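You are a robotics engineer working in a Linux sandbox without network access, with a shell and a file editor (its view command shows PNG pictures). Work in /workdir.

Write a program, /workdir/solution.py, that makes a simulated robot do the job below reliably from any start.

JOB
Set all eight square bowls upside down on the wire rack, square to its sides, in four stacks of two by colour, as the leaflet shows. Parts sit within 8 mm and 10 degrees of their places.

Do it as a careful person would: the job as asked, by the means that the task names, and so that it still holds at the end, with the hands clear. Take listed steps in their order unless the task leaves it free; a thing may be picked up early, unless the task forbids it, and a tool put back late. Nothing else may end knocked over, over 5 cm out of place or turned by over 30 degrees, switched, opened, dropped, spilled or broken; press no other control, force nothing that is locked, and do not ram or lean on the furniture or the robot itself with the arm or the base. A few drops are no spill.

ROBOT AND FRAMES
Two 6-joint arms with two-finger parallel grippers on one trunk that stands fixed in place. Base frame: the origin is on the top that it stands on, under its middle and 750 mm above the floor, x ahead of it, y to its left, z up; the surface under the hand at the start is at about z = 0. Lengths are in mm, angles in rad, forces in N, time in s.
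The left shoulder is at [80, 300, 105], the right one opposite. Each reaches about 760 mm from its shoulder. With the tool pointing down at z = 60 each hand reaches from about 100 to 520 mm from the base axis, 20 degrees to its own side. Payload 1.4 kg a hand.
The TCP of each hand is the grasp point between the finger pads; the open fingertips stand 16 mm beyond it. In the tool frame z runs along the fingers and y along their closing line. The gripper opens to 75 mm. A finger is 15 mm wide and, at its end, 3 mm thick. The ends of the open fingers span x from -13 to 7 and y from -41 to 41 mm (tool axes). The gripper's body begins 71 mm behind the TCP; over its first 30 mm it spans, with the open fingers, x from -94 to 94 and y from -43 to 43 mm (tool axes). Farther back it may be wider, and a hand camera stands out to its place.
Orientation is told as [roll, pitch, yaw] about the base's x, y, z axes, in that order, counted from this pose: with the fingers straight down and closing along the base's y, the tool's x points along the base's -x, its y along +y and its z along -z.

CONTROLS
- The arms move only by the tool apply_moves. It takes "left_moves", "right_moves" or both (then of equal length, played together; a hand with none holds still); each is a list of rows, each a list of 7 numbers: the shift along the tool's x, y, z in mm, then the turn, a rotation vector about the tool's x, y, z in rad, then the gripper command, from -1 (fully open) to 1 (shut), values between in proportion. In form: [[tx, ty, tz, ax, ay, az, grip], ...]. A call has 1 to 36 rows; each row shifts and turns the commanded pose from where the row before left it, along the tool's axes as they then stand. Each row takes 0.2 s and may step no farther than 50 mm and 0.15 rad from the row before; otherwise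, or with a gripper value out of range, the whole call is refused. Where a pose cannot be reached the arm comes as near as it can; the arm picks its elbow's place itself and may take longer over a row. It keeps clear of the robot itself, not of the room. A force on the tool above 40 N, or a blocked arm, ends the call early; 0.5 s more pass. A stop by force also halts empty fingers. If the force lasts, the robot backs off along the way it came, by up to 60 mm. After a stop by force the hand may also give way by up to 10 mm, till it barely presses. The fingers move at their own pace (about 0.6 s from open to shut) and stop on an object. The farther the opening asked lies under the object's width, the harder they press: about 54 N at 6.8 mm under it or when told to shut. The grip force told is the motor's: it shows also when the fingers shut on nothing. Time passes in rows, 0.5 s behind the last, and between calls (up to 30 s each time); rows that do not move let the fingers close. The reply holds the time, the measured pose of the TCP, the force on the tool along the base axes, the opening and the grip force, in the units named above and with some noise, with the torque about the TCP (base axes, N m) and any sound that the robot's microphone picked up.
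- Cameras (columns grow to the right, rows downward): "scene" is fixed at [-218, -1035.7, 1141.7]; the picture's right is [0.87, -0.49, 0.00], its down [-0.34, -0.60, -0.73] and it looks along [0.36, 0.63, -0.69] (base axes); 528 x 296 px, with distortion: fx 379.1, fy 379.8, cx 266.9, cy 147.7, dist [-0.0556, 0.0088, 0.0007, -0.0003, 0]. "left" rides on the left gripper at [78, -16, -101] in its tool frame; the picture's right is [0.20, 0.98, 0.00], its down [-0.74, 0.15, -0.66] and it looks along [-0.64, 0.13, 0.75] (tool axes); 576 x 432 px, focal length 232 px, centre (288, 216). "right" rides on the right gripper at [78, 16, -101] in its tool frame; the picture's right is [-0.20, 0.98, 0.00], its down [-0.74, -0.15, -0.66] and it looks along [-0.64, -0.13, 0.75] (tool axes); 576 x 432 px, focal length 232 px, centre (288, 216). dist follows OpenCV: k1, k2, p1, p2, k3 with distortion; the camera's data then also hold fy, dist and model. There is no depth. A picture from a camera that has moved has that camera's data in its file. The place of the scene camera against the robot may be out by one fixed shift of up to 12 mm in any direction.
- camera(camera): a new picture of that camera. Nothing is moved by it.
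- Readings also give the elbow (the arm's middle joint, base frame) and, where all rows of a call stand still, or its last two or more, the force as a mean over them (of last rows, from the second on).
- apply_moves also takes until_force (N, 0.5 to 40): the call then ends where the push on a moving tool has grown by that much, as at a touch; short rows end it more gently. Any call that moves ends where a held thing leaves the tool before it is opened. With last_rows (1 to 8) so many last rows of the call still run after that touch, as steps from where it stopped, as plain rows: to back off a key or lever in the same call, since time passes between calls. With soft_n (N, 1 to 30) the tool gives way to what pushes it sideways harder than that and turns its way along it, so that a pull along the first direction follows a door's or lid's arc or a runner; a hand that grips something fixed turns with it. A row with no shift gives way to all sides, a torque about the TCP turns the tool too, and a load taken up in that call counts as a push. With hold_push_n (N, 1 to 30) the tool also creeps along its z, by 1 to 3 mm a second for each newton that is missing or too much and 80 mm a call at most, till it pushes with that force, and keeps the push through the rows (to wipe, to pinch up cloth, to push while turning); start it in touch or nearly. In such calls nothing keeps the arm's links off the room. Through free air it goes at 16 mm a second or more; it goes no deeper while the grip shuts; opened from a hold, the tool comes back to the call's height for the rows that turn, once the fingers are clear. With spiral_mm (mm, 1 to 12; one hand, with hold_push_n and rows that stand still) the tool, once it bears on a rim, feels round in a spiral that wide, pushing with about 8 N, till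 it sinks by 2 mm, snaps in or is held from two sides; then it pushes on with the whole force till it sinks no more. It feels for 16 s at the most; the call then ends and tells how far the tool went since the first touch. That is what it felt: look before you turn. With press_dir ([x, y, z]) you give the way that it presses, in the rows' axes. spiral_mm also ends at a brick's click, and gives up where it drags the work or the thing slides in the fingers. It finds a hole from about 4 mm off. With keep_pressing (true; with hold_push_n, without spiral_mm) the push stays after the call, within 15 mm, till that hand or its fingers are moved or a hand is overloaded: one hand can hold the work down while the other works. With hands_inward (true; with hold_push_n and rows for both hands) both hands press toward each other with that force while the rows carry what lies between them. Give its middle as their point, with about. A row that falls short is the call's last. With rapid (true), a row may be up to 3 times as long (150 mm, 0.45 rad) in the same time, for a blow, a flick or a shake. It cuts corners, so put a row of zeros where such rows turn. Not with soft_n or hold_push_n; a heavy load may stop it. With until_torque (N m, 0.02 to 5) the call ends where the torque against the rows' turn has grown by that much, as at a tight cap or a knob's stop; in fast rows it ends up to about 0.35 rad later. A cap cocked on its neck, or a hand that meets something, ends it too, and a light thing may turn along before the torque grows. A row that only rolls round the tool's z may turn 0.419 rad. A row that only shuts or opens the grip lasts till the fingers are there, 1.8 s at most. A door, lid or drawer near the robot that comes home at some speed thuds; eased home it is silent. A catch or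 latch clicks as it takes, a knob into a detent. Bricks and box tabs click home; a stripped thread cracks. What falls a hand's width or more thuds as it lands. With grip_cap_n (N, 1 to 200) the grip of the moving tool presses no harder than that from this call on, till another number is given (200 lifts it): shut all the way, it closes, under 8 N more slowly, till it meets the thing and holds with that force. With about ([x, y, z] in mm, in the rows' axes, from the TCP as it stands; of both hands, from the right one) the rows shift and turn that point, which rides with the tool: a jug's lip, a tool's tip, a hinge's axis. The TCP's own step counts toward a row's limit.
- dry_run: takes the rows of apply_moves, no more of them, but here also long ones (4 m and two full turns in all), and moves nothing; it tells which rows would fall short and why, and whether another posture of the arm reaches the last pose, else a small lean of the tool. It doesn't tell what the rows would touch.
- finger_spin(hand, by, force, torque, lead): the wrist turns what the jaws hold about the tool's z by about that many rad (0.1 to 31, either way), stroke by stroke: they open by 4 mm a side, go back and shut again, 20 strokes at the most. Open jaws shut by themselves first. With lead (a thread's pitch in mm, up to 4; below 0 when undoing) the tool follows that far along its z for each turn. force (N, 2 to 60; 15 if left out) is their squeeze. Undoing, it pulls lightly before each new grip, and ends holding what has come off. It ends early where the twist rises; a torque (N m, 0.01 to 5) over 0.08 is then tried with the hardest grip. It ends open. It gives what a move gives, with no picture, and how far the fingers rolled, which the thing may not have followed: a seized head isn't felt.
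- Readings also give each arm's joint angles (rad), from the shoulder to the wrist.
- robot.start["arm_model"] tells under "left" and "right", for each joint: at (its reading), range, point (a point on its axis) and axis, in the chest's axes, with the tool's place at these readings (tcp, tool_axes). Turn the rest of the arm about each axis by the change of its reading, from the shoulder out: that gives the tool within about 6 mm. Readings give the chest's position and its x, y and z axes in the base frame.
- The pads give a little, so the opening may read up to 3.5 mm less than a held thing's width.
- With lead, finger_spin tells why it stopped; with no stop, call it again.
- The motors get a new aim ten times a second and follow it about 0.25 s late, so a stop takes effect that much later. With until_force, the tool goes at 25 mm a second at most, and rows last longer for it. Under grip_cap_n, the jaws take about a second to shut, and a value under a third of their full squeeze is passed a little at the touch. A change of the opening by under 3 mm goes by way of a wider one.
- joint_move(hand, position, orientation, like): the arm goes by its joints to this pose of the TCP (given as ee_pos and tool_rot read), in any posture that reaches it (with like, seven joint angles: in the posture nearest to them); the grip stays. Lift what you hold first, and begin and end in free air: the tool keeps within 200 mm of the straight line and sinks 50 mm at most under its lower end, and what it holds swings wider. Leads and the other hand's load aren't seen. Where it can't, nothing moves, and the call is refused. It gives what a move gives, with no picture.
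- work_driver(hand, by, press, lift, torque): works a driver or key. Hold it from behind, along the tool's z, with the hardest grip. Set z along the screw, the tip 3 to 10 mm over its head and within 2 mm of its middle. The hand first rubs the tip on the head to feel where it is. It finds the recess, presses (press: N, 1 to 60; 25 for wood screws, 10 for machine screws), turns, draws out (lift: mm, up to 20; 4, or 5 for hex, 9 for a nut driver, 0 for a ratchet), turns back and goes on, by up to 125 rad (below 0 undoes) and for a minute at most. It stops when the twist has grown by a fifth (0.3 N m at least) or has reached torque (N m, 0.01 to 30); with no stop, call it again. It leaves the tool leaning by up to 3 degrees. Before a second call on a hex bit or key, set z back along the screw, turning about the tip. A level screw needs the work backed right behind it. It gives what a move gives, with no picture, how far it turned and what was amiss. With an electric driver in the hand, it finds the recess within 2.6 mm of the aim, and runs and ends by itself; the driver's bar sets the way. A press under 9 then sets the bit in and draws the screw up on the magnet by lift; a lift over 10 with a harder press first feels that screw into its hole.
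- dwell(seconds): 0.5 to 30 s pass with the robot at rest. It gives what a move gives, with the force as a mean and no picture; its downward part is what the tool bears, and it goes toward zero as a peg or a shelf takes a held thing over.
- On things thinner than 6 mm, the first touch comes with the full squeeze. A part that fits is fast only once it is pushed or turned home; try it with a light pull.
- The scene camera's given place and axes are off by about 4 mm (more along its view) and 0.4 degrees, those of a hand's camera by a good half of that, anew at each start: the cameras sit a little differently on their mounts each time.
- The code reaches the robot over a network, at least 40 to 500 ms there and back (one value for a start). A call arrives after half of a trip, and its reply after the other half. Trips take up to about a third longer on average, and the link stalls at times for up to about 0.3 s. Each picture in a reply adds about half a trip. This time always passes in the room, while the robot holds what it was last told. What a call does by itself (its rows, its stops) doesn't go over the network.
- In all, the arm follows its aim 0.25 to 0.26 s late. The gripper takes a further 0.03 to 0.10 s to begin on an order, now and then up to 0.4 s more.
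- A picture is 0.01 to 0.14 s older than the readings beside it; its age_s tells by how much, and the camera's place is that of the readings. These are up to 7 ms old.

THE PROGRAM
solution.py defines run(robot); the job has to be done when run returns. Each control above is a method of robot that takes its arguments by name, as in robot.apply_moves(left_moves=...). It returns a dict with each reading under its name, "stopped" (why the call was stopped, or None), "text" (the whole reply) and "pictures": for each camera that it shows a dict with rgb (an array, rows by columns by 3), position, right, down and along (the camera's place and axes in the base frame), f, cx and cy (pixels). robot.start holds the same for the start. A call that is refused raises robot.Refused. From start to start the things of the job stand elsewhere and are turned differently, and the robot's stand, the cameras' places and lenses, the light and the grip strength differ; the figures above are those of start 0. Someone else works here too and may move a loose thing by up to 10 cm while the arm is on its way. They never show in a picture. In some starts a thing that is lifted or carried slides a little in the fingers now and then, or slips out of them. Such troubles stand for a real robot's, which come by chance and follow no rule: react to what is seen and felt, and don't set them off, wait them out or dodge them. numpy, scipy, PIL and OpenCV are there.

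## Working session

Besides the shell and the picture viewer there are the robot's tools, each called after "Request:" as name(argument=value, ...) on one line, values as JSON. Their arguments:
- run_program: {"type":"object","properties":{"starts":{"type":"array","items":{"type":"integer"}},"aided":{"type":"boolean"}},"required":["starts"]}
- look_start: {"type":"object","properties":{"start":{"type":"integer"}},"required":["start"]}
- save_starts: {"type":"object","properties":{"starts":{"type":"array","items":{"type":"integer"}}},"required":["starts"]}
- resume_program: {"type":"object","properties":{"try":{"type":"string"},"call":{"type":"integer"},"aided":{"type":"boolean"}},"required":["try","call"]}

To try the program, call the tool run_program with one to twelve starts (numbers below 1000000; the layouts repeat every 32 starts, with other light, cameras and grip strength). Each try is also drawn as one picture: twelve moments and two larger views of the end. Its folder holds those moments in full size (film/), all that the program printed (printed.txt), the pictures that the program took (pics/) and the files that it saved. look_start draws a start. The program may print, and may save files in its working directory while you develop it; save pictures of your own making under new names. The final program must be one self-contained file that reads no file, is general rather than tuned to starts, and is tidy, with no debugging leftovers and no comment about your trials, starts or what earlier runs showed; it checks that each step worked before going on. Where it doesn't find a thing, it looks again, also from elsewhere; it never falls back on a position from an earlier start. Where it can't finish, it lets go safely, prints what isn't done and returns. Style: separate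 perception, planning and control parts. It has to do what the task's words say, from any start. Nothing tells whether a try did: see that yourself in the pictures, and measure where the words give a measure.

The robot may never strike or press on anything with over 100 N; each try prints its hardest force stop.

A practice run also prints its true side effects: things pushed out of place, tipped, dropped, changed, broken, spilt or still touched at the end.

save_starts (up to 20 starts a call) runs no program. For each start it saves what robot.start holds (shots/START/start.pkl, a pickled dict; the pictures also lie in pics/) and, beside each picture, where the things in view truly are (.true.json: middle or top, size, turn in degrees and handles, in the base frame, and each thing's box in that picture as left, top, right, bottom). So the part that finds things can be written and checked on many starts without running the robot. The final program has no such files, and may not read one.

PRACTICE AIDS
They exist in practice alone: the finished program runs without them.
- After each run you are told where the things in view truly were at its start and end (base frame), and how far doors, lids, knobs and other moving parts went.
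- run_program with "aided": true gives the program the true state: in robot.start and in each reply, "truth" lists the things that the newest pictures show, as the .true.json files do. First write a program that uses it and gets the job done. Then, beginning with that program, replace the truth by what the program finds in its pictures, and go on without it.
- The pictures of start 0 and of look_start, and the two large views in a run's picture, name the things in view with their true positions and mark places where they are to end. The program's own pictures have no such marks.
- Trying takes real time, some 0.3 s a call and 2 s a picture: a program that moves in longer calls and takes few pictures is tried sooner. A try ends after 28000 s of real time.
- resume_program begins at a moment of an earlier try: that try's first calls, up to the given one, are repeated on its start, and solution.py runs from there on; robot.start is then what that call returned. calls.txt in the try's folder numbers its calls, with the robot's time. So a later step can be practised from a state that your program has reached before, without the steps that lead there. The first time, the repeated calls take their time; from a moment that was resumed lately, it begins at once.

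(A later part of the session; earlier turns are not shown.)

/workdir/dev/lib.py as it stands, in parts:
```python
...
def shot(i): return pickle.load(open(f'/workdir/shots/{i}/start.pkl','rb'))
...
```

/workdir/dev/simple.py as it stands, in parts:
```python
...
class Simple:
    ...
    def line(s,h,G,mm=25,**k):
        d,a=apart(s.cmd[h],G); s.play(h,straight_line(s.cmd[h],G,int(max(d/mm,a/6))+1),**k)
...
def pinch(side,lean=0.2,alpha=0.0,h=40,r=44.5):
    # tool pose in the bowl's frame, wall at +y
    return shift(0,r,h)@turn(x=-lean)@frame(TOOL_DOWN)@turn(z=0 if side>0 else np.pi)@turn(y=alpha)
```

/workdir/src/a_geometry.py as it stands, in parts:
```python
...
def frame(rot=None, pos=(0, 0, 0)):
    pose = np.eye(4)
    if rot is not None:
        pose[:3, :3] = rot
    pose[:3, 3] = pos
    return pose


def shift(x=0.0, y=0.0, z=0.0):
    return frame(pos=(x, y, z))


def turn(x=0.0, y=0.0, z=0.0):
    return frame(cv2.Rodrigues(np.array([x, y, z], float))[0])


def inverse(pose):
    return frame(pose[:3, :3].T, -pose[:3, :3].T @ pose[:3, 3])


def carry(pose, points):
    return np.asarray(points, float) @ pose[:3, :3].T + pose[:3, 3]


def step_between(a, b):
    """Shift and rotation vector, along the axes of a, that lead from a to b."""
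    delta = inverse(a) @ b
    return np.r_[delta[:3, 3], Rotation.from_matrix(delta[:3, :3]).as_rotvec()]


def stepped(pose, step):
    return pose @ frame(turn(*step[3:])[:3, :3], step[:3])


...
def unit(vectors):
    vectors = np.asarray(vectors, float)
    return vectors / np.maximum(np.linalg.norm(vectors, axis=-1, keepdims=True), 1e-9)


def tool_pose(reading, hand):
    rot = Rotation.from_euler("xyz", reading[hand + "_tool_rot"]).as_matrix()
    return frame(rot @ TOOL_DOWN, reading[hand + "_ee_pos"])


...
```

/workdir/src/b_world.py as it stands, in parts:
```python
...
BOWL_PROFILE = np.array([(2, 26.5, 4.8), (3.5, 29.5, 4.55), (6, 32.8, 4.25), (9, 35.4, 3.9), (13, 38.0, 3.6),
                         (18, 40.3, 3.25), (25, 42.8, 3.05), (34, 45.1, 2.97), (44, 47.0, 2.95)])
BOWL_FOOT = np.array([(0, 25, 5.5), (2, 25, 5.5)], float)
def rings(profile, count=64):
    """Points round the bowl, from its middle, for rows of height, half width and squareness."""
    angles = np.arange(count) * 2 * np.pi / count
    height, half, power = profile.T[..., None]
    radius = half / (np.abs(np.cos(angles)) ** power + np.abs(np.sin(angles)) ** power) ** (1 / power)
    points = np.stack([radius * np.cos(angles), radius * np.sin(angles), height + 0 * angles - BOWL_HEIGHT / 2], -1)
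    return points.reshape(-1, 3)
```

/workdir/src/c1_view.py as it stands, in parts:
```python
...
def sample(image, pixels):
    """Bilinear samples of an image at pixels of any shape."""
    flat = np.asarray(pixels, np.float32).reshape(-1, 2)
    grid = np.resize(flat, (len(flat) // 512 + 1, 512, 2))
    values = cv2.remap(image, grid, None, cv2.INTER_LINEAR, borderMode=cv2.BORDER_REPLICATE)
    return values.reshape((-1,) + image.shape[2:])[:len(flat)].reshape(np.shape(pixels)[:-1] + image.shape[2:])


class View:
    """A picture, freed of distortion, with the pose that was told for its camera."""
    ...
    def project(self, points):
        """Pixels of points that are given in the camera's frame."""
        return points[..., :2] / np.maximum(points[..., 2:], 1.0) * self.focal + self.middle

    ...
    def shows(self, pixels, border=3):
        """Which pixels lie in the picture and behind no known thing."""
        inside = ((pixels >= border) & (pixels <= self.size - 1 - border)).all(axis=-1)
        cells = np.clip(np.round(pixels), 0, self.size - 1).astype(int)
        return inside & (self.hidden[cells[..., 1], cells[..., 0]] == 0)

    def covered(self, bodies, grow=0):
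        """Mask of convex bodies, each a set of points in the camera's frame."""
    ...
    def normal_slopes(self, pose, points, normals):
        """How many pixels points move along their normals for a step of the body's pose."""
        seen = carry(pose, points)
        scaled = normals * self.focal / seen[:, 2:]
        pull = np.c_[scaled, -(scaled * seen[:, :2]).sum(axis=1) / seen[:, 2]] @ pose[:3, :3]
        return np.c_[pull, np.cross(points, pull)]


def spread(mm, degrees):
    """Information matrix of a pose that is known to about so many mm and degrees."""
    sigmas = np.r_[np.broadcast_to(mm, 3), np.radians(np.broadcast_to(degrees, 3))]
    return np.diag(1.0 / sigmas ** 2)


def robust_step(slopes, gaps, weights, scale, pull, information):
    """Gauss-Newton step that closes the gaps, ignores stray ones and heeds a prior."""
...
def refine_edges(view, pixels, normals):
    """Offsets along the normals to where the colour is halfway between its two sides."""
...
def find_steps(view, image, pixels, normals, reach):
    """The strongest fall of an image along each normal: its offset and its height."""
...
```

```bash
cd /workdir && cat src/*.py && cat dev/lib.py dev/simple.py
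```

```text
import itertools

import cv2
import numpy as np
from scipy.spatial.transform import Rotation

HANDS = ("left", "right")
OTHER = {"left": "right", "right": "left"}
TOOL_DOWN = np.diag([-1.0, 1.0, -1.0])


# ----------------------------------------------------------------------------
# Geometry: poses are 4x4 matrices in mm
# ----------------------------------------------------------------------------

def frame(rot=None, pos=(0, 0, 0)):
    pose = np.eye(4)
    if rot is not None:
        pose[:3, :3] = rot
    pose[:3, 3] = pos
    return pose


def shift(x=0.0, y=0.0, z=0.0):
    return frame(pos=(x, y, z))


def turn(x=0.0, y=0.0, z=0.0):
    return frame(cv2.Rodrigues(np.array([x, y, z], float))[0])


def inverse(pose):
    return frame(pose[:3, :3].T, -pose[:3, :3].T @ pose[:3, 3])


def carry(pose, points):
    return np.asarray(points, float) @ pose[:3, :3].T + pose[:3, 3]


def step_between(a, b):
    """Shift and rotation vector, along the axes of a, that lead from a to b."""
    delta = inverse(a) @ b
    return np.r_[delta[:3, 3], Rotation.from_matrix(delta[:3, :3]).as_rotvec()]


def stepped(pose, step):
    return pose @ frame(turn(*step[3:])[:3, :3], step[:3])


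def apart(a, b):
    """Distance in mm and angle in degrees between two poses."""
    step = step_between(a, b)
    return np.linalg.norm(step[:3]), np.degrees(np.linalg.norm(step[3:]))


def straight_line(a, b, count):
    step = step_between(a, b)
    return [stepped(a, step * k / count) for k in range(1, count + 1)]


def unit(vectors):
    vectors = np.asarray(vectors, float)
    return vectors / np.maximum(np.linalg.norm(vectors, axis=-1, keepdims=True), 1e-9)


def tool_pose(reading, hand):
    rot = Rotation.from_euler("xyz", reading[hand + "_tool_rot"]).as_matrix()
    return frame(rot @ TOOL_DOWN, reading[hand + "_ee_pos"])


def tool_angles(pose):
    rot = pose[:3, :3] @ TOOL_DOWN
    yaw = np.arctan2(rot[1, 0], rot[0, 0])
    rest = turn(z=-yaw)[:3, :3] @ rot
    return [float(np.arctan2(-rest[1, 2], rest[1, 1])), float(np.arctan2(-rest[2, 0], rest[0, 0])), float(yaw)]
COLOURS = {"pink": (0.42, 0.01), "yellow": (0.49, 0.38), "green": (-0.02, 0.68), "blue": (-0.42, -0.2)}
BOWL_HEIGHT = 44.0
BOWL_PROFILE = np.array([(2, 26.5, 4.8), (3.5, 29.5, 4.55), (6, 32.8, 4.25), (9, 35.4, 3.9), (13, 38.0, 3.6),
                         (18, 40.3, 3.25), (25, 42.8, 3.05), (34, 45.1, 2.97), (44, 47.0, 2.95)])
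BOWL_FOOT = np.array([(0, 25, 5.5), (2, 25, 5.5)], float)


def rings(profile, count=64):
    """Points round the bowl, from its middle, for rows of height, half width and squareness."""
    angles = np.arange(count) * 2 * np.pi / count
    height, half, power = profile.T[..., None]
    radius = half / (np.abs(np.cos(angles)) ** power + np.abs(np.sin(angles)) ** power) ** (1 / power)
    points = np.stack([radius * np.cos(angles), radius * np.sin(angles), height + 0 * angles - BOWL_HEIGHT / 2], -1)
    return points.reshape(-1, 3)
# ----------------------------------------------------------------------------
# Perception
# ----------------------------------------------------------------------------

def chroma(rgb):
    """Colour as a point of the plane, grey at the origin, apart from brightness."""
    red, green, blue = rgb[..., 0], rgb[..., 1], rgb[..., 2]
    top = np.maximum(np.maximum(red, green), blue) + 8
    return np.stack([(red - 0.5 * (green + blue)) / top, 0.866 * (green - blue) / top], -1)


def sample(image, pixels):
    """Bilinear samples of an image at pixels of any shape."""
    flat = np.asarray(pixels, np.float32).reshape(-1, 2)
    grid = np.resize(flat, (len(flat) // 512 + 1, 512, 2))
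    values = cv2.remap(image, grid, None, cv2.INTER_LINEAR, borderMode=cv2.BORDER_REPLICATE)
    return values.reshape((-1,) + image.shape[2:])[:len(flat)].reshape(np.shape(pixels)[:-1] + image.shape[2:])


class View:
    """A picture, freed of distortion, with the pose that was told for its camera."""

    def __init__(self, picture, white=None):
        self.focal = np.array([picture["f"], picture.get("fy", picture["f"])])
        self.middle = np.array([picture["cx"], picture["cy"]]) - 0.5
        self.rgb = np.asarray(picture["rgb"], np.float32)
        if np.any(picture.get("dist", 0)):
            lens = np.array([[self.focal[0], 0, self.middle[0]], [0, self.focal[1], self.middle[1]], [0, 0, 1]])
            self.rgb = cv2.undistort(self.rgb, lens, np.array(picture["dist"], float))
        axes = np.array([picture["right"], picture["down"], picture["along"]]).T
        self.pose = frame(Rotation.from_matrix(axes).as_matrix(), picture["position"])
        self.size = np.array(self.rgb.shape[1::-1])
        self.hidden = np.zeros(self.rgb.shape[:2], np.uint8)
        self.white = self.find_white() if white is None else white
        self.soft = cv2.GaussianBlur(self.rgb, (0, 0), 0.7)
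        self.grey = self.soft.mean(axis=2)
        self.chroma = chroma(self.soft * (self.white.mean() / self.white).astype(np.float32))
        self._likeness = {}

    def find_white(self):
        """The colour of the bright, nearly grey things, chiefly the table."""
        pixels = self.rgb[::4, ::4].reshape(-1, 3)
        pixels = pixels[np.linalg.norm(chroma(pixels), axis=1) < 0.3]
        level = pixels.mean(axis=1)
        bright = pixels[(level >= np.percentile(level, 45)) & (level <= np.percentile(level, 92))]
        return np.maximum(np.median(bright, axis=0), 1.0)

    def likeness(self, colour):
        """About 1 where the picture has that bowl colour and 0 where it is grey."""
        if colour not in self._likeness:
            aim = np.array(COLOURS[colour], np.float32)
            aim /= aim @ aim
            along, across = self.chroma @ aim, np.abs(self.chroma @ np.array([-aim[1], aim[0]]))
            self._likeness[colour] = np.clip(along - 2.0 * np.maximum(across - 0.15, 0), -0.2, 0.9).astype(np.float32)
        return self._likeness[colour]

    def project(self, points):
        """Pixels of points that are given in the camera's frame."""
        return points[..., :2] / np.maximum(points[..., 2:], 1.0) * self.focal + self.middle

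    def rays(self, pixels):
        flat = (np.asarray(pixels, float) - self.middle) / self.focal
        return np.concatenate([flat, np.ones_like(flat[..., :1])], -1)

    def shows(self, pixels, border=3):
        """Which pixels lie in the picture and behind no known thing."""
        inside = ((pixels >= border) & (pixels <= self.size - 1 - border)).all(axis=-1)
        cells = np.clip(np.round(pixels), 0, self.size - 1).astype(int)
        return inside & (self.hidden[cells[..., 1], cells[..., 0]] == 0)

    def covered(self, bodies, grow=0):
        """Mask of convex bodies, each a set of points in the camera's frame."""
        mask = np.zeros_like(self.hidden)
        for points in bodies:
            points = points[points[:, 2] > 8]
            if len(points) >= 3:
                pixels = np.clip(self.project(points), -4000, 4000)
                cv2.fillConvexPoly(mask, cv2.convexHull(np.round(pixels * 8).astype(np.int32)), 1, shift=3)
        if grow:
            mask = cv2.dilate(mask, cv2.getStructuringElement(cv2.MORPH_ELLIPSE, (2 * grow + 1, 2 * grow + 1)))
        return mask

    def normal_slopes(self, pose, points, normals):
        """How many pixels points move along their normals for a step of the body's pose."""
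        seen = carry(pose, points)
        scaled = normals * self.focal / seen[:, 2:]
        pull = np.c_[scaled, -(scaled * seen[:, :2]).sum(axis=1) / seen[:, 2]] @ pose[:3, :3]
        return np.c_[pull, np.cross(points, pull)]


def spread(mm, degrees):
    """Information matrix of a pose that is known to about so many mm and degrees."""
    sigmas = np.r_[np.broadcast_to(mm, 3), np.radians(np.broadcast_to(degrees, 3))]
    return np.diag(1.0 / sigmas ** 2)


def robust_step(slopes, gaps, weights, scale, pull, information):
    """Gauss-Newton step that closes the gaps, ignores stray ones and heeds a prior."""
    step = np.zeros(len(pull))
    for _ in range(4):
        trust = weights / (1 + ((gaps - slopes @ step) / scale) ** 2) ** 2
        normal = slopes.T @ (slopes * trust[:, None]) + information
        step = np.linalg.solve(normal, slopes.T @ (trust * gaps) + information @ pull)
    return step, normal


def refine_edges(view, pixels, normals):
    """Offsets along the normals to where the colour is halfway between its two sides."""
    offsets = np.arange(-3, 3.01, 0.5)
    colours = sample(view.rgb, pixels[:, None] + offsets[:, None] * normals[:, None])
    inner, outer = colours[:, :2].mean(axis=1), colours[:, -2:].mean(axis=1)
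    change = inner - outer
    share = ((colours - outer[:, None]) * change[:, None]).sum(-1) / ((change ** 2).sum(-1)[:, None] + 1)
    return 0.5 * (np.clip(share, 0, 1).sum(axis=1) - len(offsets) / 2)


def find_steps(view, image, pixels, normals, reach):
    """The strongest fall of an image along each normal: its offset and its height."""
    offsets = np.arange(-reach - 4, reach + 4.01, 1.0)
    spots = pixels[:, None] + offsets[:, None] * normals[:, None]
    values = sample(image, spots)
    sums = values[:, :-2] + values[:, 1:-1] + values[:, 2:]
    falls = (sums[:, 1:-5] - sums[:, 5:-1]) / 3
    clear = view.shows(spots)
    falls *= clear[:, 1:-7] & clear[:, 4:-4] & clear[:, 7:-1]
    offsets = offsets[4:-4]
    best = np.argmax(falls * (1 - 0.4 * (offsets / reach) ** 2), axis=1)
    return offsets[best], falls[np.arange(len(best)), best]
class Kinematics:
    """One arm, with the joints: swing, shoulder, elbow, wrist pitch, wrist yaw, roll."""

    def __init__(self, start, hand):
        model = start["arm_model"][hand]
        used = [0, 1, 3, 4, 5, 6]
        chest = np.array(start["chest position"]).round()
        points = np.array(model["point"])[used] + chest
        axes = unit(np.array(model["axis"])[used])
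        reads, ranges = np.array(model["at"])[used], np.array(model["range"])[used]
        tool = frame(np.array(model["tool_axes"]).T, np.array(model["tcp"]) + chest)
        wrist = points[5] + axes[5] * ((points[4] - points[5]) @ axes[5])
        self.base = np.r_[points[0, :2], points[1, 2]]
        self.reach = np.linalg.norm(points[1, :2] - points[0, :2])
        self.upper = np.linalg.norm(points[2] - points[1])
        self.fore = np.linalg.norm(points[3] - points[2])
        self.neck = np.linalg.norm(wrist - points[3])
        self.wrist_in_tool = carry(inverse(tool), wrist) * [1, 0, 1]
        sense = np.sign([axes[0, 2], 1, 1, 1, -axes[4] @ tool[:3, 0], axes[5] @ tool[:3, 2]])
        ends = self.joints(tool)[:, None] + sense[:, None] * (ranges - reads[:, None])
        self.low, self.high = ends.min(axis=1), ends.max(axis=1)
        self.low[2] = max(self.low[2], 0.15)

    def joints(self, poses):
        """Joint angles for tool poses; NaN where the arm is too short."""
        rot, pos = poses[..., :3, :3], poses[..., :3, 3]
        wrist = pos + rot @ self.wrist_in_tool - self.base
        swing = np.arctan2(wrist[..., 1], wrist[..., 0])
        out = np.stack([np.cos(swing), np.sin(swing), 0 * swing], -1)
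        side = np.stack([-np.sin(swing), np.cos(swing), 0 * swing], -1)
        along = rot[..., 2]
        yaw = np.arcsin(np.clip((along * side).sum(-1), -1, 1))
        pitch = (np.arctan2((along * out).sum(-1), along[..., 2]) + np.pi / 2) % (2 * np.pi) - np.pi / 2
        hinge = np.cos(pitch)[..., None] * out - np.sin(pitch)[..., None] * np.array([0, 0, 1.0])
        roll = np.arctan2(-(rot[..., 1] * hinge).sum(-1), (rot[..., 0] * hinge).sum(-1))
        r = np.hypot(wrist[..., 0], wrist[..., 1]) - self.reach - self.neck * np.sin(pitch)
        z = wrist[..., 2] - self.neck * np.cos(pitch)
        bend = (r * r + z * z - self.upper ** 2 - self.fore ** 2) / (2 * self.upper * self.fore)
        elbow = np.where(np.abs(bend) <= 1, np.arccos(np.clip(bend, -1, 1)), np.nan)
        shoulder = np.arctan2(r, z) - np.arctan2(self.fore * np.sin(elbow), self.upper + self.fore * np.cos(elbow))
        return np.stack([swing, shoulder, elbow, pitch - shoulder - elbow, yaw, roll], -1)

    def chain(self, joints):
        """Shoulder, elbow and wrist points, the wrist yaw's axis and the tool's pose."""
        swing, shoulder, elbow, pitch, yaw, roll = np.moveaxis(np.asarray(joints, float), -1, 0)[..., None]
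        out = np.concatenate([np.cos(swing), np.sin(swing), 0 * swing], -1)
        side = np.concatenate([-np.sin(swing), np.cos(swing), 0 * swing], -1)

        def leaning(angle):
            return np.sin(angle) * out + np.cos(angle) * np.array([0, 0, 1.0])

        pitch = shoulder + elbow + pitch
        points = [self.base + self.reach * out]
        for length, angle in ((self.upper, shoulder), (self.fore, shoulder + elbow), (self.neck, pitch)):
            points.append(points[-1] + length * leaning(angle))
        hinge = leaning(pitch + np.pi / 2)
        along = np.cos(yaw) * leaning(pitch) + np.sin(yaw) * side
        x_axis = np.cos(roll) * hinge + np.sin(roll) * np.cross(along, hinge)
        poses = np.zeros(out.shape[:-1] + (4, 4))
        poses[..., :3, :3] = np.stack([x_axis, np.cross(along, x_axis), along], -1)
        poses[..., :3, 3] = points[-1] - poses[..., :3, :3] @ self.wrist_in_tool
        poses[..., 3, 3] = 1
        return points, hinge, poses

    def pose(self, joints):
        return self.chain(joints)[2]

    def slack(self, joints):
        """The least distance of any joint from an end of its range."""
        return np.nan_to_num(np.minimum(joints - self.low, self.high - joints).min(-1), nan=-1.0)
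import glob, pickle, json, sys, time
for _f in sorted(glob.glob('/workdir/src/*.py')):
    exec(compile(open(_f).read(), _f, 'exec'), globals())
np.set_printoptions(precision=3, suppress=True, linewidth=170)
def shot(i): return pickle.load(open(f'/workdir/shots/{i}/start.pkl','rb'))
def truth(i): return json.load(open(f'/workdir/shots/{i}/pics/000_scene.true.json'))['things']
from lib import *
class Simple:
    def __init__(s, robot):
        s.robot=robot; s.r=robot.start; s.K={h:Kinematics(robot.start,h) for h in HANDS}
        s.cmd={}; s.grip={h:-1.0 for h in HANDS}; s.log=[]
        for h in HANDS: s.jm(h, tool_pose(robot.start,h))
    def pose(s,h): return tool_pose(s.r,h)
    def jm(s,h,G):
        s.r=s.robot.joint_move(hand=h,position=[float(x) for x in G[:3,3]],orientation=tool_angles(G),like=s.r[h+'_joint angles']); s.cmd[h]=G
    def play(s,h,poses,**k):
        rows=[]
        for P in poses:
            rows.append([float(x) for x in step_between(s.cmd[h],P)]+[s.grip[h]]); s.cmd[h]=P
        for i in range(0,len(rows),36):
            s.r=s.robot.apply_moves(**{h+'_moves':rows[i:i+36]},**k)
            odd=[l for l in s.r['text'].split('\n') if l.split(':')[0] not in ('clock','chest position','chest axes') and not l.startswith(('left_','right_')) and 'allow a turn' not in l]
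            if s.r['stopped'] or odd: print('!!',h,s.r['stopped'],odd)
    def line(s,h,G,mm=25,**k):
        d,a=apart(s.cmd[h],G); s.play(h,straight_line(s.cmd[h],G,int(max(d/mm,a/6))+1),**k)
    def jline(s,h,G):
        K=s.K[h]; a=K.joints(s.cmd[h]); b=K.joints(G); assert K.slack(b)>0,(h,b)
        n=int(np.abs(b-a).max()/0.1)+1
        while True:
            P=[s.cmd[h]]+list(K.pose(np.linspace(a,b,n+1)[1:]))
            if all(d<40 and an<8 for d,an in (apart(x,y) for x,y in zip(P,P[1:]))): break
            n+=1
        s.play(h,P[1:])
    def trim(s,h,G,n=2):
        for i in range(n):
            s.play(h,[s.cmd[h]@inverse(s.pose(h))@G])
    def width(s,h,w,**k):
        s.grip[h]=float(np.clip(1-w/37.5,-1,1)); s.play(h,[s.cmd[h]],**k)
    def snap(s,cam,tag=''):
        c=s.robot.camera(camera=cam); s.log.append(dict(tag=tag,cam=cam,r={k:v for k,v in s.r.items() if k!='pictures'},pic=c['pictures'][cam],truth=c.get('truth'))); return c['pictures'][cam]
    def save(s): pickle.dump(s.log,open('log.pkl','wb'))
def P(p,rpy): return frame(Rotation.from_euler('xyz',rpy).as_matrix()@TOOL_DOWN,p)
def pinch(side,lean=0.2,alpha=0.0,h=40,r=44.5):
    # tool pose in the bowl's frame, wall at +y
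    return shift(0,r,h)@turn(x=-lean)@frame(TOOL_DOWN)@turn(z=0 if side>0 else np.pi)@turn(y=alpha)
```

```bash
cd /workdir && cat dev/fit_finger.py dev/mont.py dev/last.sh; cat start0/pics/000_scene.json; cat shots/0/pics/*left*.true.json | head -50
```

```text
import sys; sys.path.insert(0,'/workdir/dev')
from simple import *
from scipy.optimize import least_squares
D=[]
for i in range(32):
    s=shot(i)
    for h in HANDS: D.append(dict(v=View(s['pictures'][h]),r=s,h=h,g=(i,h)))
for r,c in pickle.load(open('runs/008_start0/log.pkl','rb'))[8:]:
    if 'left' in c['pictures']: D.append(dict(v=View(c['pictures']['left']),r=r,h='left',g=(0,'left')))
for l in pickle.load(open('runs/009_start0/log.pkl','rb'))[:2]: D.append(dict(v=View(l['pic']),r=l['r'],h='left',g=(0,'left')))
for r,c in pickle.load(open('runs/005_start0/log.pkl','rb'))[:11:3]: D.append(dict(v=View(c['pictures']['right']),r=r,h='right',g=('p',len(D))))
ZK=np.array([16,8,-2,-15,-30,-45])
th=np.array([-5,-43,6,11,16, 2,3.5,5.5,9,14,19.,3.])
def edges(th,w):
    out=[];tan=[]
    for sg in (1,-1):
        tip=th[4]
        def a(z): return np.c_[th[0]+(th[1]-th[0])*(tip-z)/46,sg*(w/2+th[11]*(tip-z)/61),z]
        def b(z): return np.c_[th[2]+(th[3]-th[2])*(tip-z)/61,sg*(w/2+np.interp(-z,-ZK,th[5:11])),z]
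        za=np.linspace(12,-28,24); zb=np.linspace(12,-44,30); xs=np.linspace(th[0]+2,th[2]-2,4)
        c=np.c_[xs,sg*w/2+0*xs,tip+0*xs]
        out+=[a(za),b(zb),c]; tan+=[a(za-1),b(zb-1),c+[1,0,0]]
    return np.vstack(out),np.vstack(tan)
def proj(d,X,th):
    p,t=edges(th,d['w']); px=d['v'].project(carry(X,p)); e=unit(d['v'].project(carry(X,t))-px); return p,px,np.c_[e[:,1],-e[:,0]]
def resp(v,px,nr,offs):
    sp=px[:,None]+offs[:,None]*nr[:,None]
    g=np.log(v.soft+25); return np.linalg.norm(sample(g,sp+nr[:,None])-sample(g,sp-nr[:,None]),axis=-1)
G={}
for d in D:
    d['w']=d['r'][d['h']+'_grip_width']; d['X0']=inverse(d['v'].pose)@tool_pose(d['r'],d['h'])
    if d['g'] not in G:
        best=None
        p,px,nr=proj(d,d['X0'],th); g=np.log(d['v'].soft+25)
        for dx in range(-16,17,2):
            for dy in range(-16,17,2):
                q=px+[dx,dy]; sc=np.minimum(np.linalg.norm(sample(g,q+2*nr)-sample(g,q-2*nr),axis=-1),1.5).mean()
                if best is None or sc>best[0]: best=(sc,dx,dy)
        G[d['g']]=np.r_[d['X0'][:3,:3].T@np.array([best[1],best[2],0])*0.55,0,0,0]
sig=np.array([2.5,2.5,2.5,.006,.006,.006])
for it,reach in enumerate([7,6,5,4,3,3,3,3,3,3,3,2,2,2,2,2,2,2,2]):
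    A=np.zeros((len(th),len(th))); bb=np.zeros(len(th)); blocks={}; allr=[]
    for d in D:
        v=d['v']; X=stepped(d['X0'],G[d['g']]); p,px,nr=proj(d,X,th); offs=np.arange(-reach,reach+.1,.5); R=resp(v,px,nr,offs)
        k=R.argmax(1); e=px+offs[k][:,None]*nr; e=e+np.clip(refine_edges(v,e,nr),-1,1)[:,None]*nr; gap=((e-px)*nr).sum(1); sc=max(.5,reach/3)
        w=((d['w']>30)|np.tile(np.r_[np.zeros(24),np.ones(34)]>0,2))*(R.max(1)>0.25)/(1+(gap/sc)**2)**2/0.25; J=v.normal_slopes(X,p,nr); d['q']=np.mean((np.abs(gap)<1)&(R.max(1)>.25)); allr.append(gap)
        Jt=np.stack([((proj(d,X,th+0.1*np.eye(len(th))[j])[1]-px)*nr).sum(1)/0.1 for j in range(len(th))],1)
        B=blocks.setdefault(d['g'],[np.diag(1/sig**2),-G[d['g']]/sig**2,np.zeros((6,len(th)))])
        B[0]=B[0]+J.T@(J*w[:,None]); B[1]=B[1]+J.T@(w*gap); B[2]=B[2]+J.T@(Jt*w[:,None]); A+=Jt.T@(Jt*w[:,None]); bb+=Jt.T@(w*gap)
    for B in blocks.values(): Hi=np.linalg.inv(B[0]); A-=B[2].T@Hi@B[2]; bb-=B[2].T@Hi@B[1]
    dt=np.linalg.solve(A+np.eye(len(th))*0.5,bb); th=th+dt
    for g,B in blocks.items(): G[g]=G[g]+np.linalg.solve(B[0],B[1]-B[2]@dt)
print(th,np.median(np.abs(allr)))
S=np.array([G[(i,h)] for i in range(32) for h in HANDS])*[1,1,1,57,57,57]
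print('mean',S[::2].mean(0),S[1::2].mean(0),'\nstd',S.std(0),'\nmax',np.abs(S).max(0))
print(np.round(sorted(d['q'] for d in D)[:12],2)); print(S[:6])
for g in G:
    if g[0]=='p': print(G[g]*[1,1,1,57,57,57])
ims=[]
for d in [D[64],D[67]]+sorted(D[:64],key=lambda d:d['q'])[:1]:
    im=cv2.resize((255*(d['v'].rgb[140:370,150:490,::-1]/255)**.6).astype('u1'),None,fx=1.7,fy=1.7)
    for p in proj(d,stepped(d['X0'],G[d['g']]),th)[1]: cv2.circle(im,tuple(np.round((p-[150,140]+.5)*1.7-.5).astype(int)),1,(0,0,255),-1)
    ims.append(im)
cv2.imwrite('/tmp/a.png',np.hstack(ims))
import cv2, sys, numpy as np
# usage: mont.py out cols scale files...
out, cols, sc = sys.argv[1], int(sys.argv[2]), float(sys.argv[3])
ims=[]
for f in sys.argv[4:]:
    rot = f.endswith(':r'); f=f[:-2] if rot else f
    im=cv2.imread(f)
    if rot: im=im[::-1,::-1]
    im=cv2.resize(im,None,fx=sc,fy=sc,interpolation=cv2.INTER_CUBIC if sc>1 else cv2.INTER_AREA)
    cv2.putText(im,f.split('/')[-1][:-4],(4,14),0,0.5,(0,255,255),1)
    ims.append(im)
H=max(i.shape[0] for i in ims); W=max(i.shape[1] for i in ims)
ims=[cv2.copyMakeBorder(i,0,H-i.shape[0],0,W-i.shape[1],0) for i in ims]
while len(ims)%cols: ims.append(np.zeros_like(ims[0]))
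cv2.imwrite(out,np.vstack([np.hstack(ims[i:i+cols]) for i in range(0,len(ims),cols)]))
ls -d /workdir/runs/*_start* | tail -${1:-1}
{"position": [-218.0, -1035.7, 1141.7], "right": [0.8715, -0.4905, 0.0], "down": [-0.3369, -0.5986, -0.7268], "along": [0.3565, 0.6334, -0.6869], "f": 379.1, "cx": 266.9, "cy": 147.7, "fy": 379.8, "dist": [-0.0556, 0.0088, 0.0007, -0.0003, 0], "model": "radial", "age_s": 0.024}{"time_s": 0.0, "things": [{"name": "square bowl", "centre": [244.0, 202.0, 22.0], "size": [94.0, 94.0, 44.0], "yaw": -108.0, "tilt": 0, "foot_top_z": [0.0, 44.0]}, {"name": "square bowl", "centre": [445.0, -471.0, 22.0], "size": [94.0, 94.0, 44.0], "yaw": 103.0, "tilt": 0, "foot_top_z": [0.0, 44.0]}, {"name": "square bowl", "centre": [205.0, 362.0, 22.0], "size": [94.0, 94.0, 44.0], "yaw": -33.0, "tilt": 0, "foot_top_z": [0.0, 44.0]}, {"name": "square bowl", "centre": [437.0, -304.0, 22.0], "size": [94.0, 94.0, 44.0], "yaw": -163.0, "tilt": 0, "foot_top_z": [0.0, 44.0]}, {"name": "square bowl", "centre": [383.0, 194.0, 22.0], "size": [94.0, 94.0, 44.0], "yaw": -87.0, "tilt": 0, "foot_top_z": [0.0, 44.0], "box": [89, 2, 230, 154]}, {"name": "square bowl", "centre": [298.0, -298.0, 22.0], "size": [94.0, 94.0, 44.0], "yaw": -50.0, "tilt": 0, "foot_top_z": [0.0, 44.0]}, {"name": "square bowl", "centre": [447.0, 382.0, 22.0], "size": [94.0, 94.0, 44.0], "yaw": -51.0, "tilt": 0, "foot_top_z": [0.0, 44.0], "box": [312, 163, 411, 246]}, {"name": "square bowl", "centre": [305.0, -456.0, 22.0], "size": [94.0, 94.0, 44.0], "yaw": -166.0, "tilt": 0, "foot_top_z": [0.0, 44.0]}, {"name": "bowl leaflet", "centre": [618.0, -416.0, 133.0], "size": [420.0, 193.0, 265.0], "yaw": -90.0, "tilt": 0, "foot_top_z": [0.0, 265.0]}, {"name": "wire rack", "centre": [383.0, -38.0, 86.0], "size":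 [330.0, 211.0, 171.0], "yaw": -90.0, "tilt": 0, "foot_top_z": [0.0, 171.0], "box": [0, 0, 120, 272]}]}
```

View /workdir/start0/pics/000_scene.png

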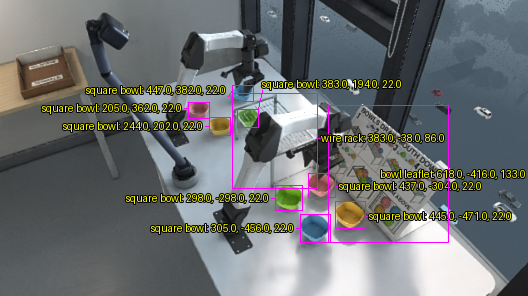

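```bash
cd /workdir && ls runs/009_start0/pics | head -40 && python3 dev/mont.py /tmp/a.png 3 0.9 $(ls runs/009_start0/pics/*.png | sed -n '4,12p')
```

```text
000_left.json
000_left.png
000_right.json
000_right.png
000_scene.json
000_scene.png
008_left.json
008_left.png
011_left.json
011_left.png
013_left.json
013_left.png
016_left.json
016_left.png
022_right.json
022_right.png
025_right.json
025_right.png
027_right.json
027_right.png
029_right.json
029_right.png
032_right.json
032_right.png
034_right.json
034_right.png
037_right.json
037_right.png
039_right.json
039_right.png
042_right.json
042_right.png
043_left.json
043_left.png
```

View /tmp/a.png

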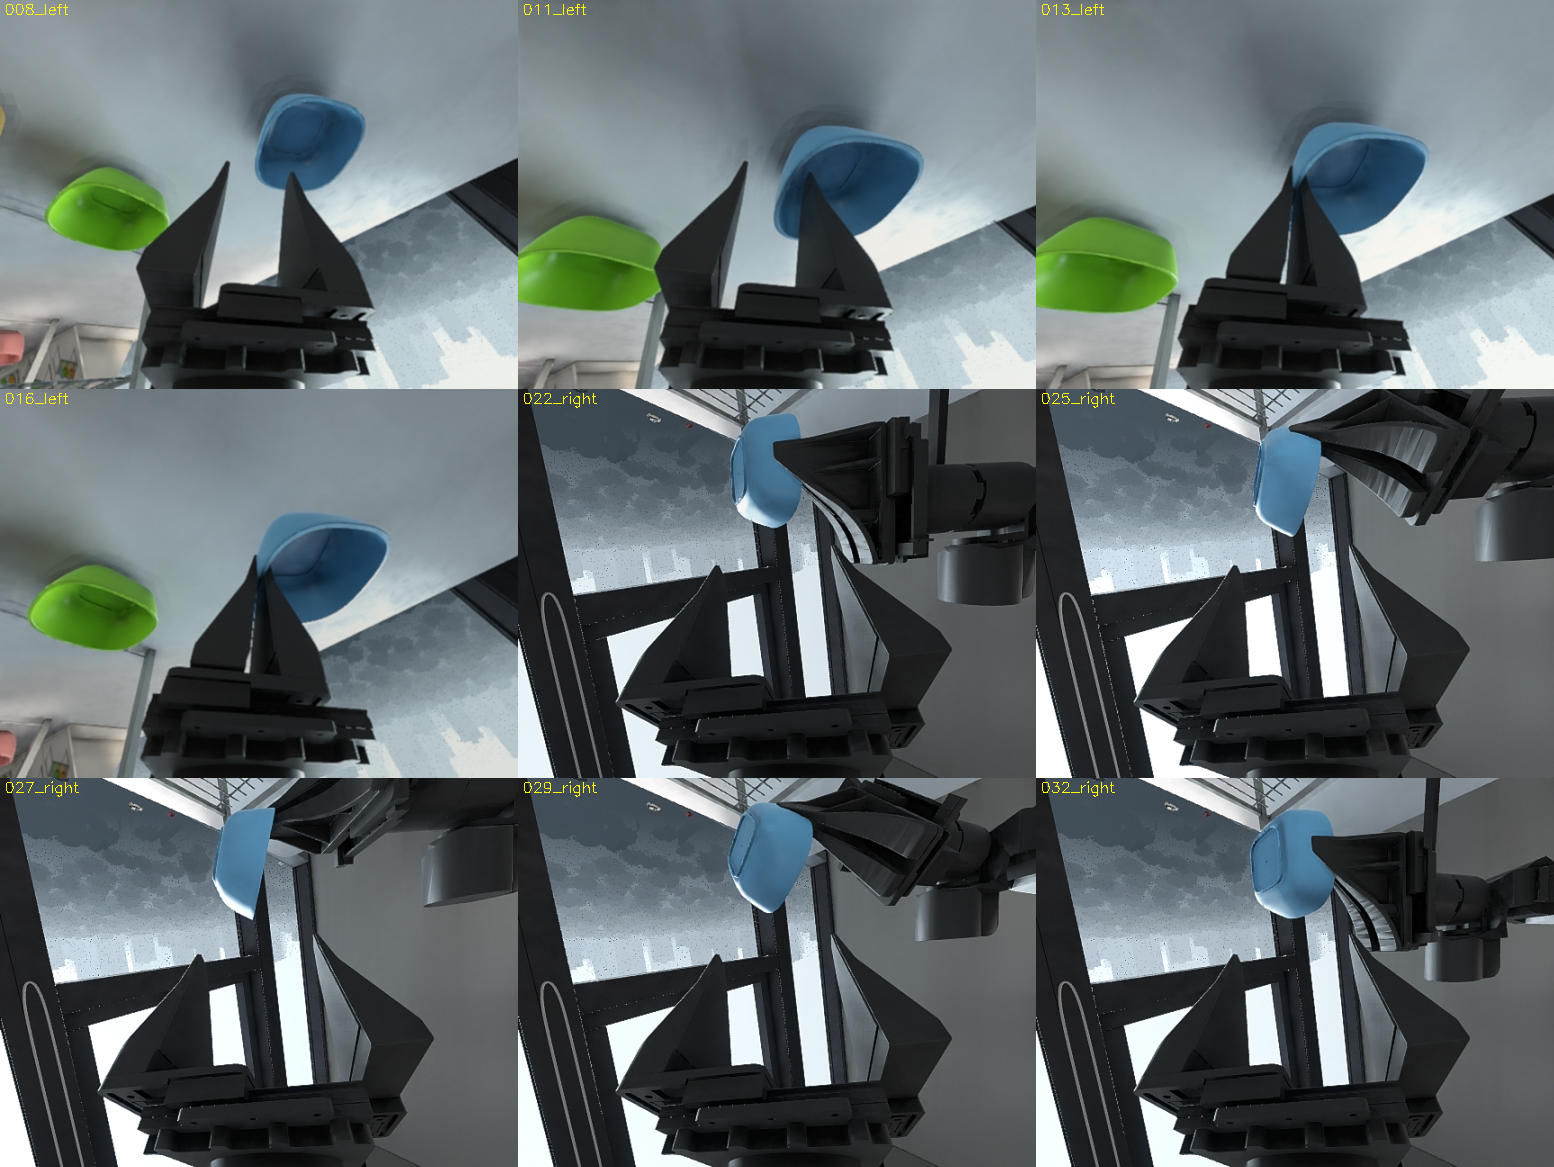

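```bash
cd /workdir && cat >> src/b_world.py <<'EOF'


FINGER = np.array([(14.6, -7.1, 5.85, 2.5), (9.9, -11.0, 5.93, 3.36), (-0.1, -19.2, 6.1, 4.98),
                   (-13.1, -29.9, 6.3, 7.21), (-28.1, -42.2, 6.56, 13.24), (-43.1, -54.5, 6.8, 19.26),
                   (-51.0, -61.0, 6.9, 22.0), (-70.0, -75.0, -20.0, 24.0)])
GRIPPER_BODY = np.array(list(itertools.product((-80, -6), (-54, 54), (-64, -100))), float)


def finger_corners(opening, side, heights):
    """Corners of a finger's sections in the tool frame: inner far, inner near, outer near, outer far."""
    far, near, thick = (np.interp(-np.asarray(heights), -FINGER[:, 0], FINGER[:, k]) for k in (1, 2, 3))
    inner = side * (opening / 2 + 0.029 * (FINGER[0, 0] - heights))
    outer = side * (opening / 2 + thick)
    return np.stack([np.c_[x, y, heights] for x, y in ((far, inner), (near, inner), (near, outer), (far, outer))], 1)


def hand_bodies(opening):
    """The hand as convex bodies in the tool frame."""
    bodies = [GRIPPER_BODY]
    for side in (1, -1):
        corners = finger_corners(opening, side, FINGER[:, 0])
        bodies += [corners[a:b].reshape(-1, 3) for a, b in ((0, 4), (3, 8))]
    return bodies
EOF
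cat > src/c2_fingers.py <<'EOF'
def finger_outline(view, tool, opening):
    """Points on the edges of both fingers that the hand's camera sees, with pixels and normals."""
    points, ahead = [], []
    for side in (1, -1):
        tip = finger_corners(opening, side, FINGER[:1, 0])[0]
        lines = [finger_corners(opening, side, np.linspace(13.5, -26, 25))[:, 0],
                 finger_corners(opening, side, np.linspace(13.5, -42, 31))[:, 2],
                 np.linspace(tip[0], tip[1] * [1, 1, 1], 7)[1:]]
        points += [line[:-1] for line in lines]
        ahead += [line[1:] for line in lines]
    points = np.vstack(points)
    pixels = view.project(carry(tool, points))
    along = unit(view.project(carry(tool, np.vstack(ahead))) - pixels)
    return points, pixels, np.c_[along[:, 1], -along[:, 0]]


def find_camera_mount(view, told_tool, opening):
    """The camera's true pose in the tool frame, from where its picture shows the open fingers."""
    told = inverse(view.pose) @ told_tool
    shades = np.log(view.soft + 25)

    def contrast(spots, normals):
        return np.linalg.norm(sample(shades, spots + normals) - sample(shades, spots - normals), axis=-1)

    _, pixels, normals = finger_outline(view, told, opening)
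    shifts = np.array(list(itertools.product(range(-16, 17, 2), repeat=2)))
    best = shifts[np.minimum(contrast(pixels + shifts[:, None], 2 * normals), 1.5).mean(axis=1).argmax()]
    error = np.r_[told[:3, :3].T @ np.r_[0.55 * best, 0], 0, 0, 0]
    for reach in (7, 6, 5, 4, 3, 3, 3, 2, 2, 2):
        tool = stepped(told, error)
        points, pixels, normals = finger_outline(view, tool, opening)
        offsets = np.arange(-reach, reach + 0.1, 0.5)
        strength = contrast(pixels[:, None] + offsets[:, None] * normals[:, None], normals[:, None])
        gaps = offsets[strength.argmax(axis=1)]
        gaps += np.clip(refine_edges(view, pixels + gaps[:, None] * normals, normals), -1, 1)
        found = strength.max(axis=1) > 0.25
        error += robust_step(view.normal_slopes(tool, points, normals), gaps, 4.0 * found, max(0.6, reach / 2.5),
                             -error, spread(2.5, 0.3))[0]
    return inverse(stepped(told, error)), np.mean(found & (np.abs(gaps) < 1))
EOF
cat > /tmp/t.py <<'EOF'
import sys; sys.path.insert(0,'/workdir/dev')
from simple import *
S=[];Q=[]
for i in range(32):
    s=shot(i)
    for h in HANDS:
        v=View(s['pictures'][h]); X,q=find_camera_mount(v,tool_pose(s,h),s[h+'_grip_width']); Q.append(q)
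        S.append(step_between(inverse(v.pose)@tool_pose(s,h),inverse(X))*[1,1,1,57,57,57])
S=np.array(S); print(S.mean(0),S.std(0),np.sort(Q)[:8])
s=shot(0); X={h:find_camera_mount(View(s['pictures'][h]),tool_pose(s,h),s[h+'_grip_width'])[0] for h in HANDS}
L=pickle.load(open('runs/009_start0/log.pkl','rb')); ims=[]
for l in [L[0],L[2],L[6]]:
    v=View(l['pic']); h=l['cam']; m=v.covered([carry(inverse(X[h]),b) for b in hand_bodies(l['r'][h+'_grip_width'])])
    im=v.rgb[...,::-1].astype('u1').copy(); cv2.drawContours(im,cv2.findContours(m,cv2.RETR_LIST,cv2.CHAIN_APPROX_NONE)[0],-1,(0,0,255),1); ims.append(im)
cv2.imwrite('/tmp/a.png',np.hstack(ims))
EOF
python3 /tmp/t.py
```

```text
[ 0.092 -0.179  0.045  0.019  0.007 -0.008] [2.06  1.454 2.252 0.167 0.114 0.117] [0.864 0.924 0.924 0.941 0.949 0.958 0.958 0.966]
```

View /tmp/a.png

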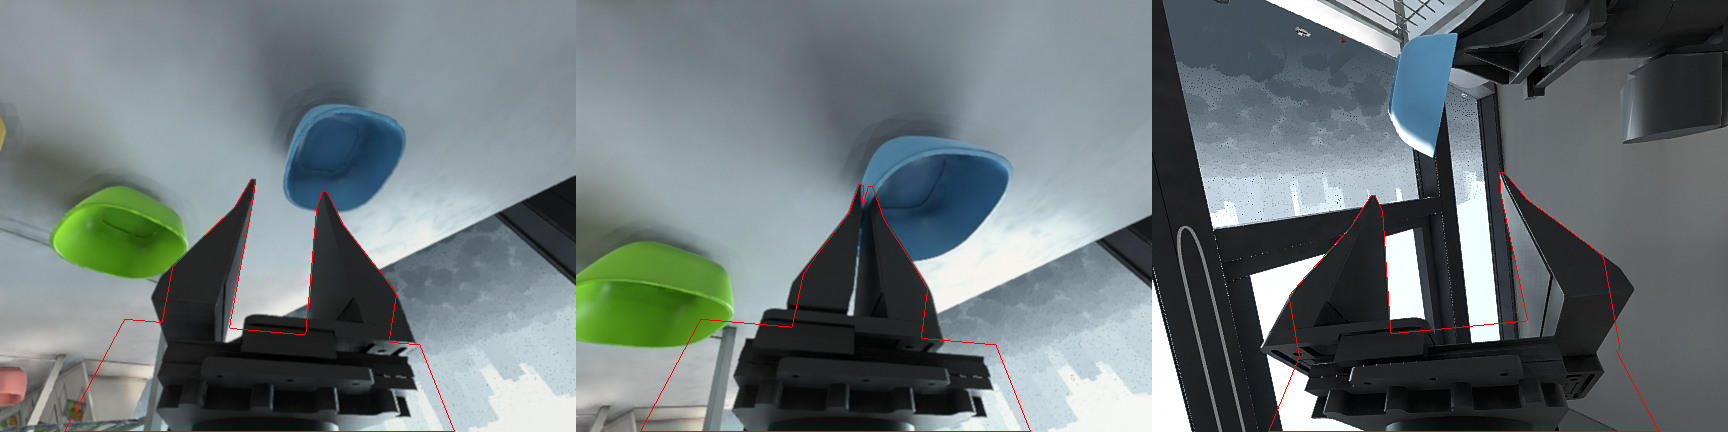

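```bash
cd /workdir && python3 - <<'EOF'
s=open('src/b_world.py').read()
s=s.replace("(-51.0, -61.0, 6.9, 22.0), (-70.0, -75.0, -20.0, 24.0)])","(-57.0, -66.0, 7.0, 27.0), (-72.0, -75.0, -6.0, 26.0)])")
s=s.replace("(-80, -6), (-54, 54), (-64, -100)","(-80, -12), (-50, 50), (-68, -100)")
s=s.replace("\n\nFINGER =","\n\nBOWL_SHAPE = rings(np.vstack([BOWL_FOOT[:1], BOWL_PROFILE]))\nFINGER =")
open('src/b_world.py','w').write(s)
EOF
cat > src/c3_bowls.py <<'EOF'
def bowl_outline(view, pose, count=120):
    """Evenly spaced points of a bowl's outline: on the bowl, as pixels, and their outward normals."""
    pixels = view.project(carry(pose, BOWL_SHAPE))
    hull = cv2.convexHull(pixels.astype(np.float32), returnPoints=False)[:, 0]
    after = np.roll(hull, -1)
    sides = pixels[after] - pixels[hull]
    lengths = np.maximum(np.linalg.norm(sides, axis=1), 1e-6)
    ends = np.cumsum(lengths)
    marks = (np.arange(count) + 0.5) * ends[-1] / count
    k = np.searchsorted(ends, marks)
    share = (1 - (ends[k] - marks) / lengths[k])[:, None]
    points = BOWL_SHAPE[hull[k]] * (1 - share) + BOWL_SHAPE[after[k]] * share
    return points, view.project(carry(pose, points)), unit(np.c_[sides[k, 1], -sides[k, 0]])


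class Fit:
    """A body's pose in a camera's frame, how much of it was seen and matched, and how sure the pose is."""

    def __init__(self, pose, seen, matched, information):
        self.pose, self.seen, self.matched, self.information = pose, seen, matched, information


def fit_bowl(view, colour, guess, information, reaches=(24, 16, 10, 6, 4, 3, 3, 2, 2)):
    """Moves a guessed bowl until its outline lies on the edge of its colour."""
    likeness = view.likeness(colour)
    pose = guess
    for reach in reaches:
        points, pixels, normals = bowl_outline(view, pose)
        gaps, falls = find_steps(view, likeness, pixels, normals, reach)
        edges = pixels + gaps[:, None] * normals
        found = (falls > 0.16) & (sample(likeness, edges - 3 * normals) > 0.3)
        if reach <= 4:
            gaps = gaps + np.clip(refine_edges(view, edges, normals), -1.5, 1.5)
        noise = max(0.7, reach / 3.0)
        step, normal = robust_step(view.normal_slopes(pose, points, normals), gaps, found * 0.5 / noise ** 2,
                                   1.5 * noise, step_between(pose, guess), information)
        pose = stepped(pose, step)
    seen = view.shows(pixels + 4 * normals) & view.shows(pixels - 4 * normals)
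    matched = (seen & found & (np.abs(gaps) < 1.5)).sum() / max(seen.sum(), 1)
    return Fit(pose, seen.mean(), matched, normal)
EOF
cat > /tmp/t.py <<'EOF'
import sys; sys.path.insert(0,'/workdir/dev')
from simple import *
s=shot(0); X={h:find_camera_mount(View(s['pictures'][h]),tool_pose(s,h),s[h+'_grip_width'])[0] for h in HANDS}
L=pickle.load(open('runs/009_start0/log.pkl','rb')); ims=[]
for l in L[:12]:
    v=View(l['pic']); h=l['cam']; v.hidden=v.covered([carry(inverse(X[h]),b) for b in hand_bodies(l['r'][h+'_grip_width'])],2)
    cam=tool_pose(l['r'],h)@X[h]
    B=shift(447,382,0)@turn(z=np.radians(-51-180)); inh=inverse(B@pinch(-1))@B@shift(z=22)
    g=B@shift(z=22) if l['tag'] in('above','at') else tool_pose(l['r'],'left')@inh
    t=time.time(); f=fit_bowl(v,'blue',inverse(cam)@g,spread(15,6)); t=time.time()-t
    W=cam@f.pose
    print(l['tag'],round(t,3),round(f.seen,2),round(f.matched,2),step_between(g,W)*[1,1,1,57,57,57],np.sqrt(np.diag(np.linalg.inv(f.information)))*[1,1,1,57,57,57])
    im=v.rgb[...,::-1].astype('u1').copy()
    for p in bowl_outline(v,inverse(cam)@g)[1]: cv2.circle(im,tuple(np.round(p).astype(int)),0,(0,255,255),-1)
    for p in bowl_outline(v,f.pose)[1]: cv2.circle(im,tuple(np.round(p).astype(int)),0,(0,0,255),-1)
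    ims.append(cv2.resize(im[0:280,180:460],None,fx=1.4,fy=1.4))
cv2.imwrite('/tmp/a.png',np.vstack([np.hstack(ims[i:i+4]) for i in (0,4,8)]))
EOF
python3 /tmp/t.py
```

```text
above 0.01 0.92 1.0 [-5.281 -4.715 -2.748 -0.912 -1.234 -3.42 ] [0.266 0.351 0.536 0.636 0.522 0.791]
at 0.009 0.85 0.93 [-5.064 -4.198 -2.091  0.61  -1.633 -2.717] [0.208 0.291 0.374 0.436 0.428 0.667]
shut 0.008 0.71 0.96 [-5.08   1.423 -3.548  5.515 -1.772 -1.198] [0.358 0.657 0.733 0.706 0.395 0.679]
lifted 0.008 0.7 0.95 [-6.979  0.194 -6.582  6.748 -1.922 -1.371] [0.406 0.727 0.798 0.746 0.432 0.698]
show 0.008 1.0 0.68 [15.776  8.021 -3.511  4.521 -4.159  0.527] [0.506 0.68  0.321 0.46  0.442 1.509]
show 0.011 1.0 0.81 [14.032 18.692 -5.168  7.161 -1.935  1.375] [1.261 0.555 0.257 0.377 0.452 1.44 ]
show 0.008 1.0 0.87 [18.294 38.002 -7.159  9.76  -7.015  4.811] [1.84  0.623 0.5   0.435 0.548 1.908]
show 0.008 1.0 0.92 [15.309 20.359 -2.995  8.061  0.709  0.478] [0.796 0.223 0.397 0.508 0.507 0.935]
show 0.008 1.0 0.78 [14.793  9.122 -2.893  3.962 -3.47   0.395] [0.33  0.386 0.354 0.705 0.643 0.969]
show 0.009 1.0 0.68 [23.836 -2.145  0.146 -9.049 -9.043  9.792] [0.515 1.447 0.437 0.604 0.46  1.938]
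show 0.008 1.0 0.77 [13.124 -3.789 -0.018  2.766 -2.747  3.924] [0.498 1.042 0.301 0.479 0.514 1.762]
show 0.008 1.0 0.53 [ -3.298 -18.088   3.644   2.007  -3.838   1.878] [1.666 0.903 0.52  0.726 0.81  2.317]
```

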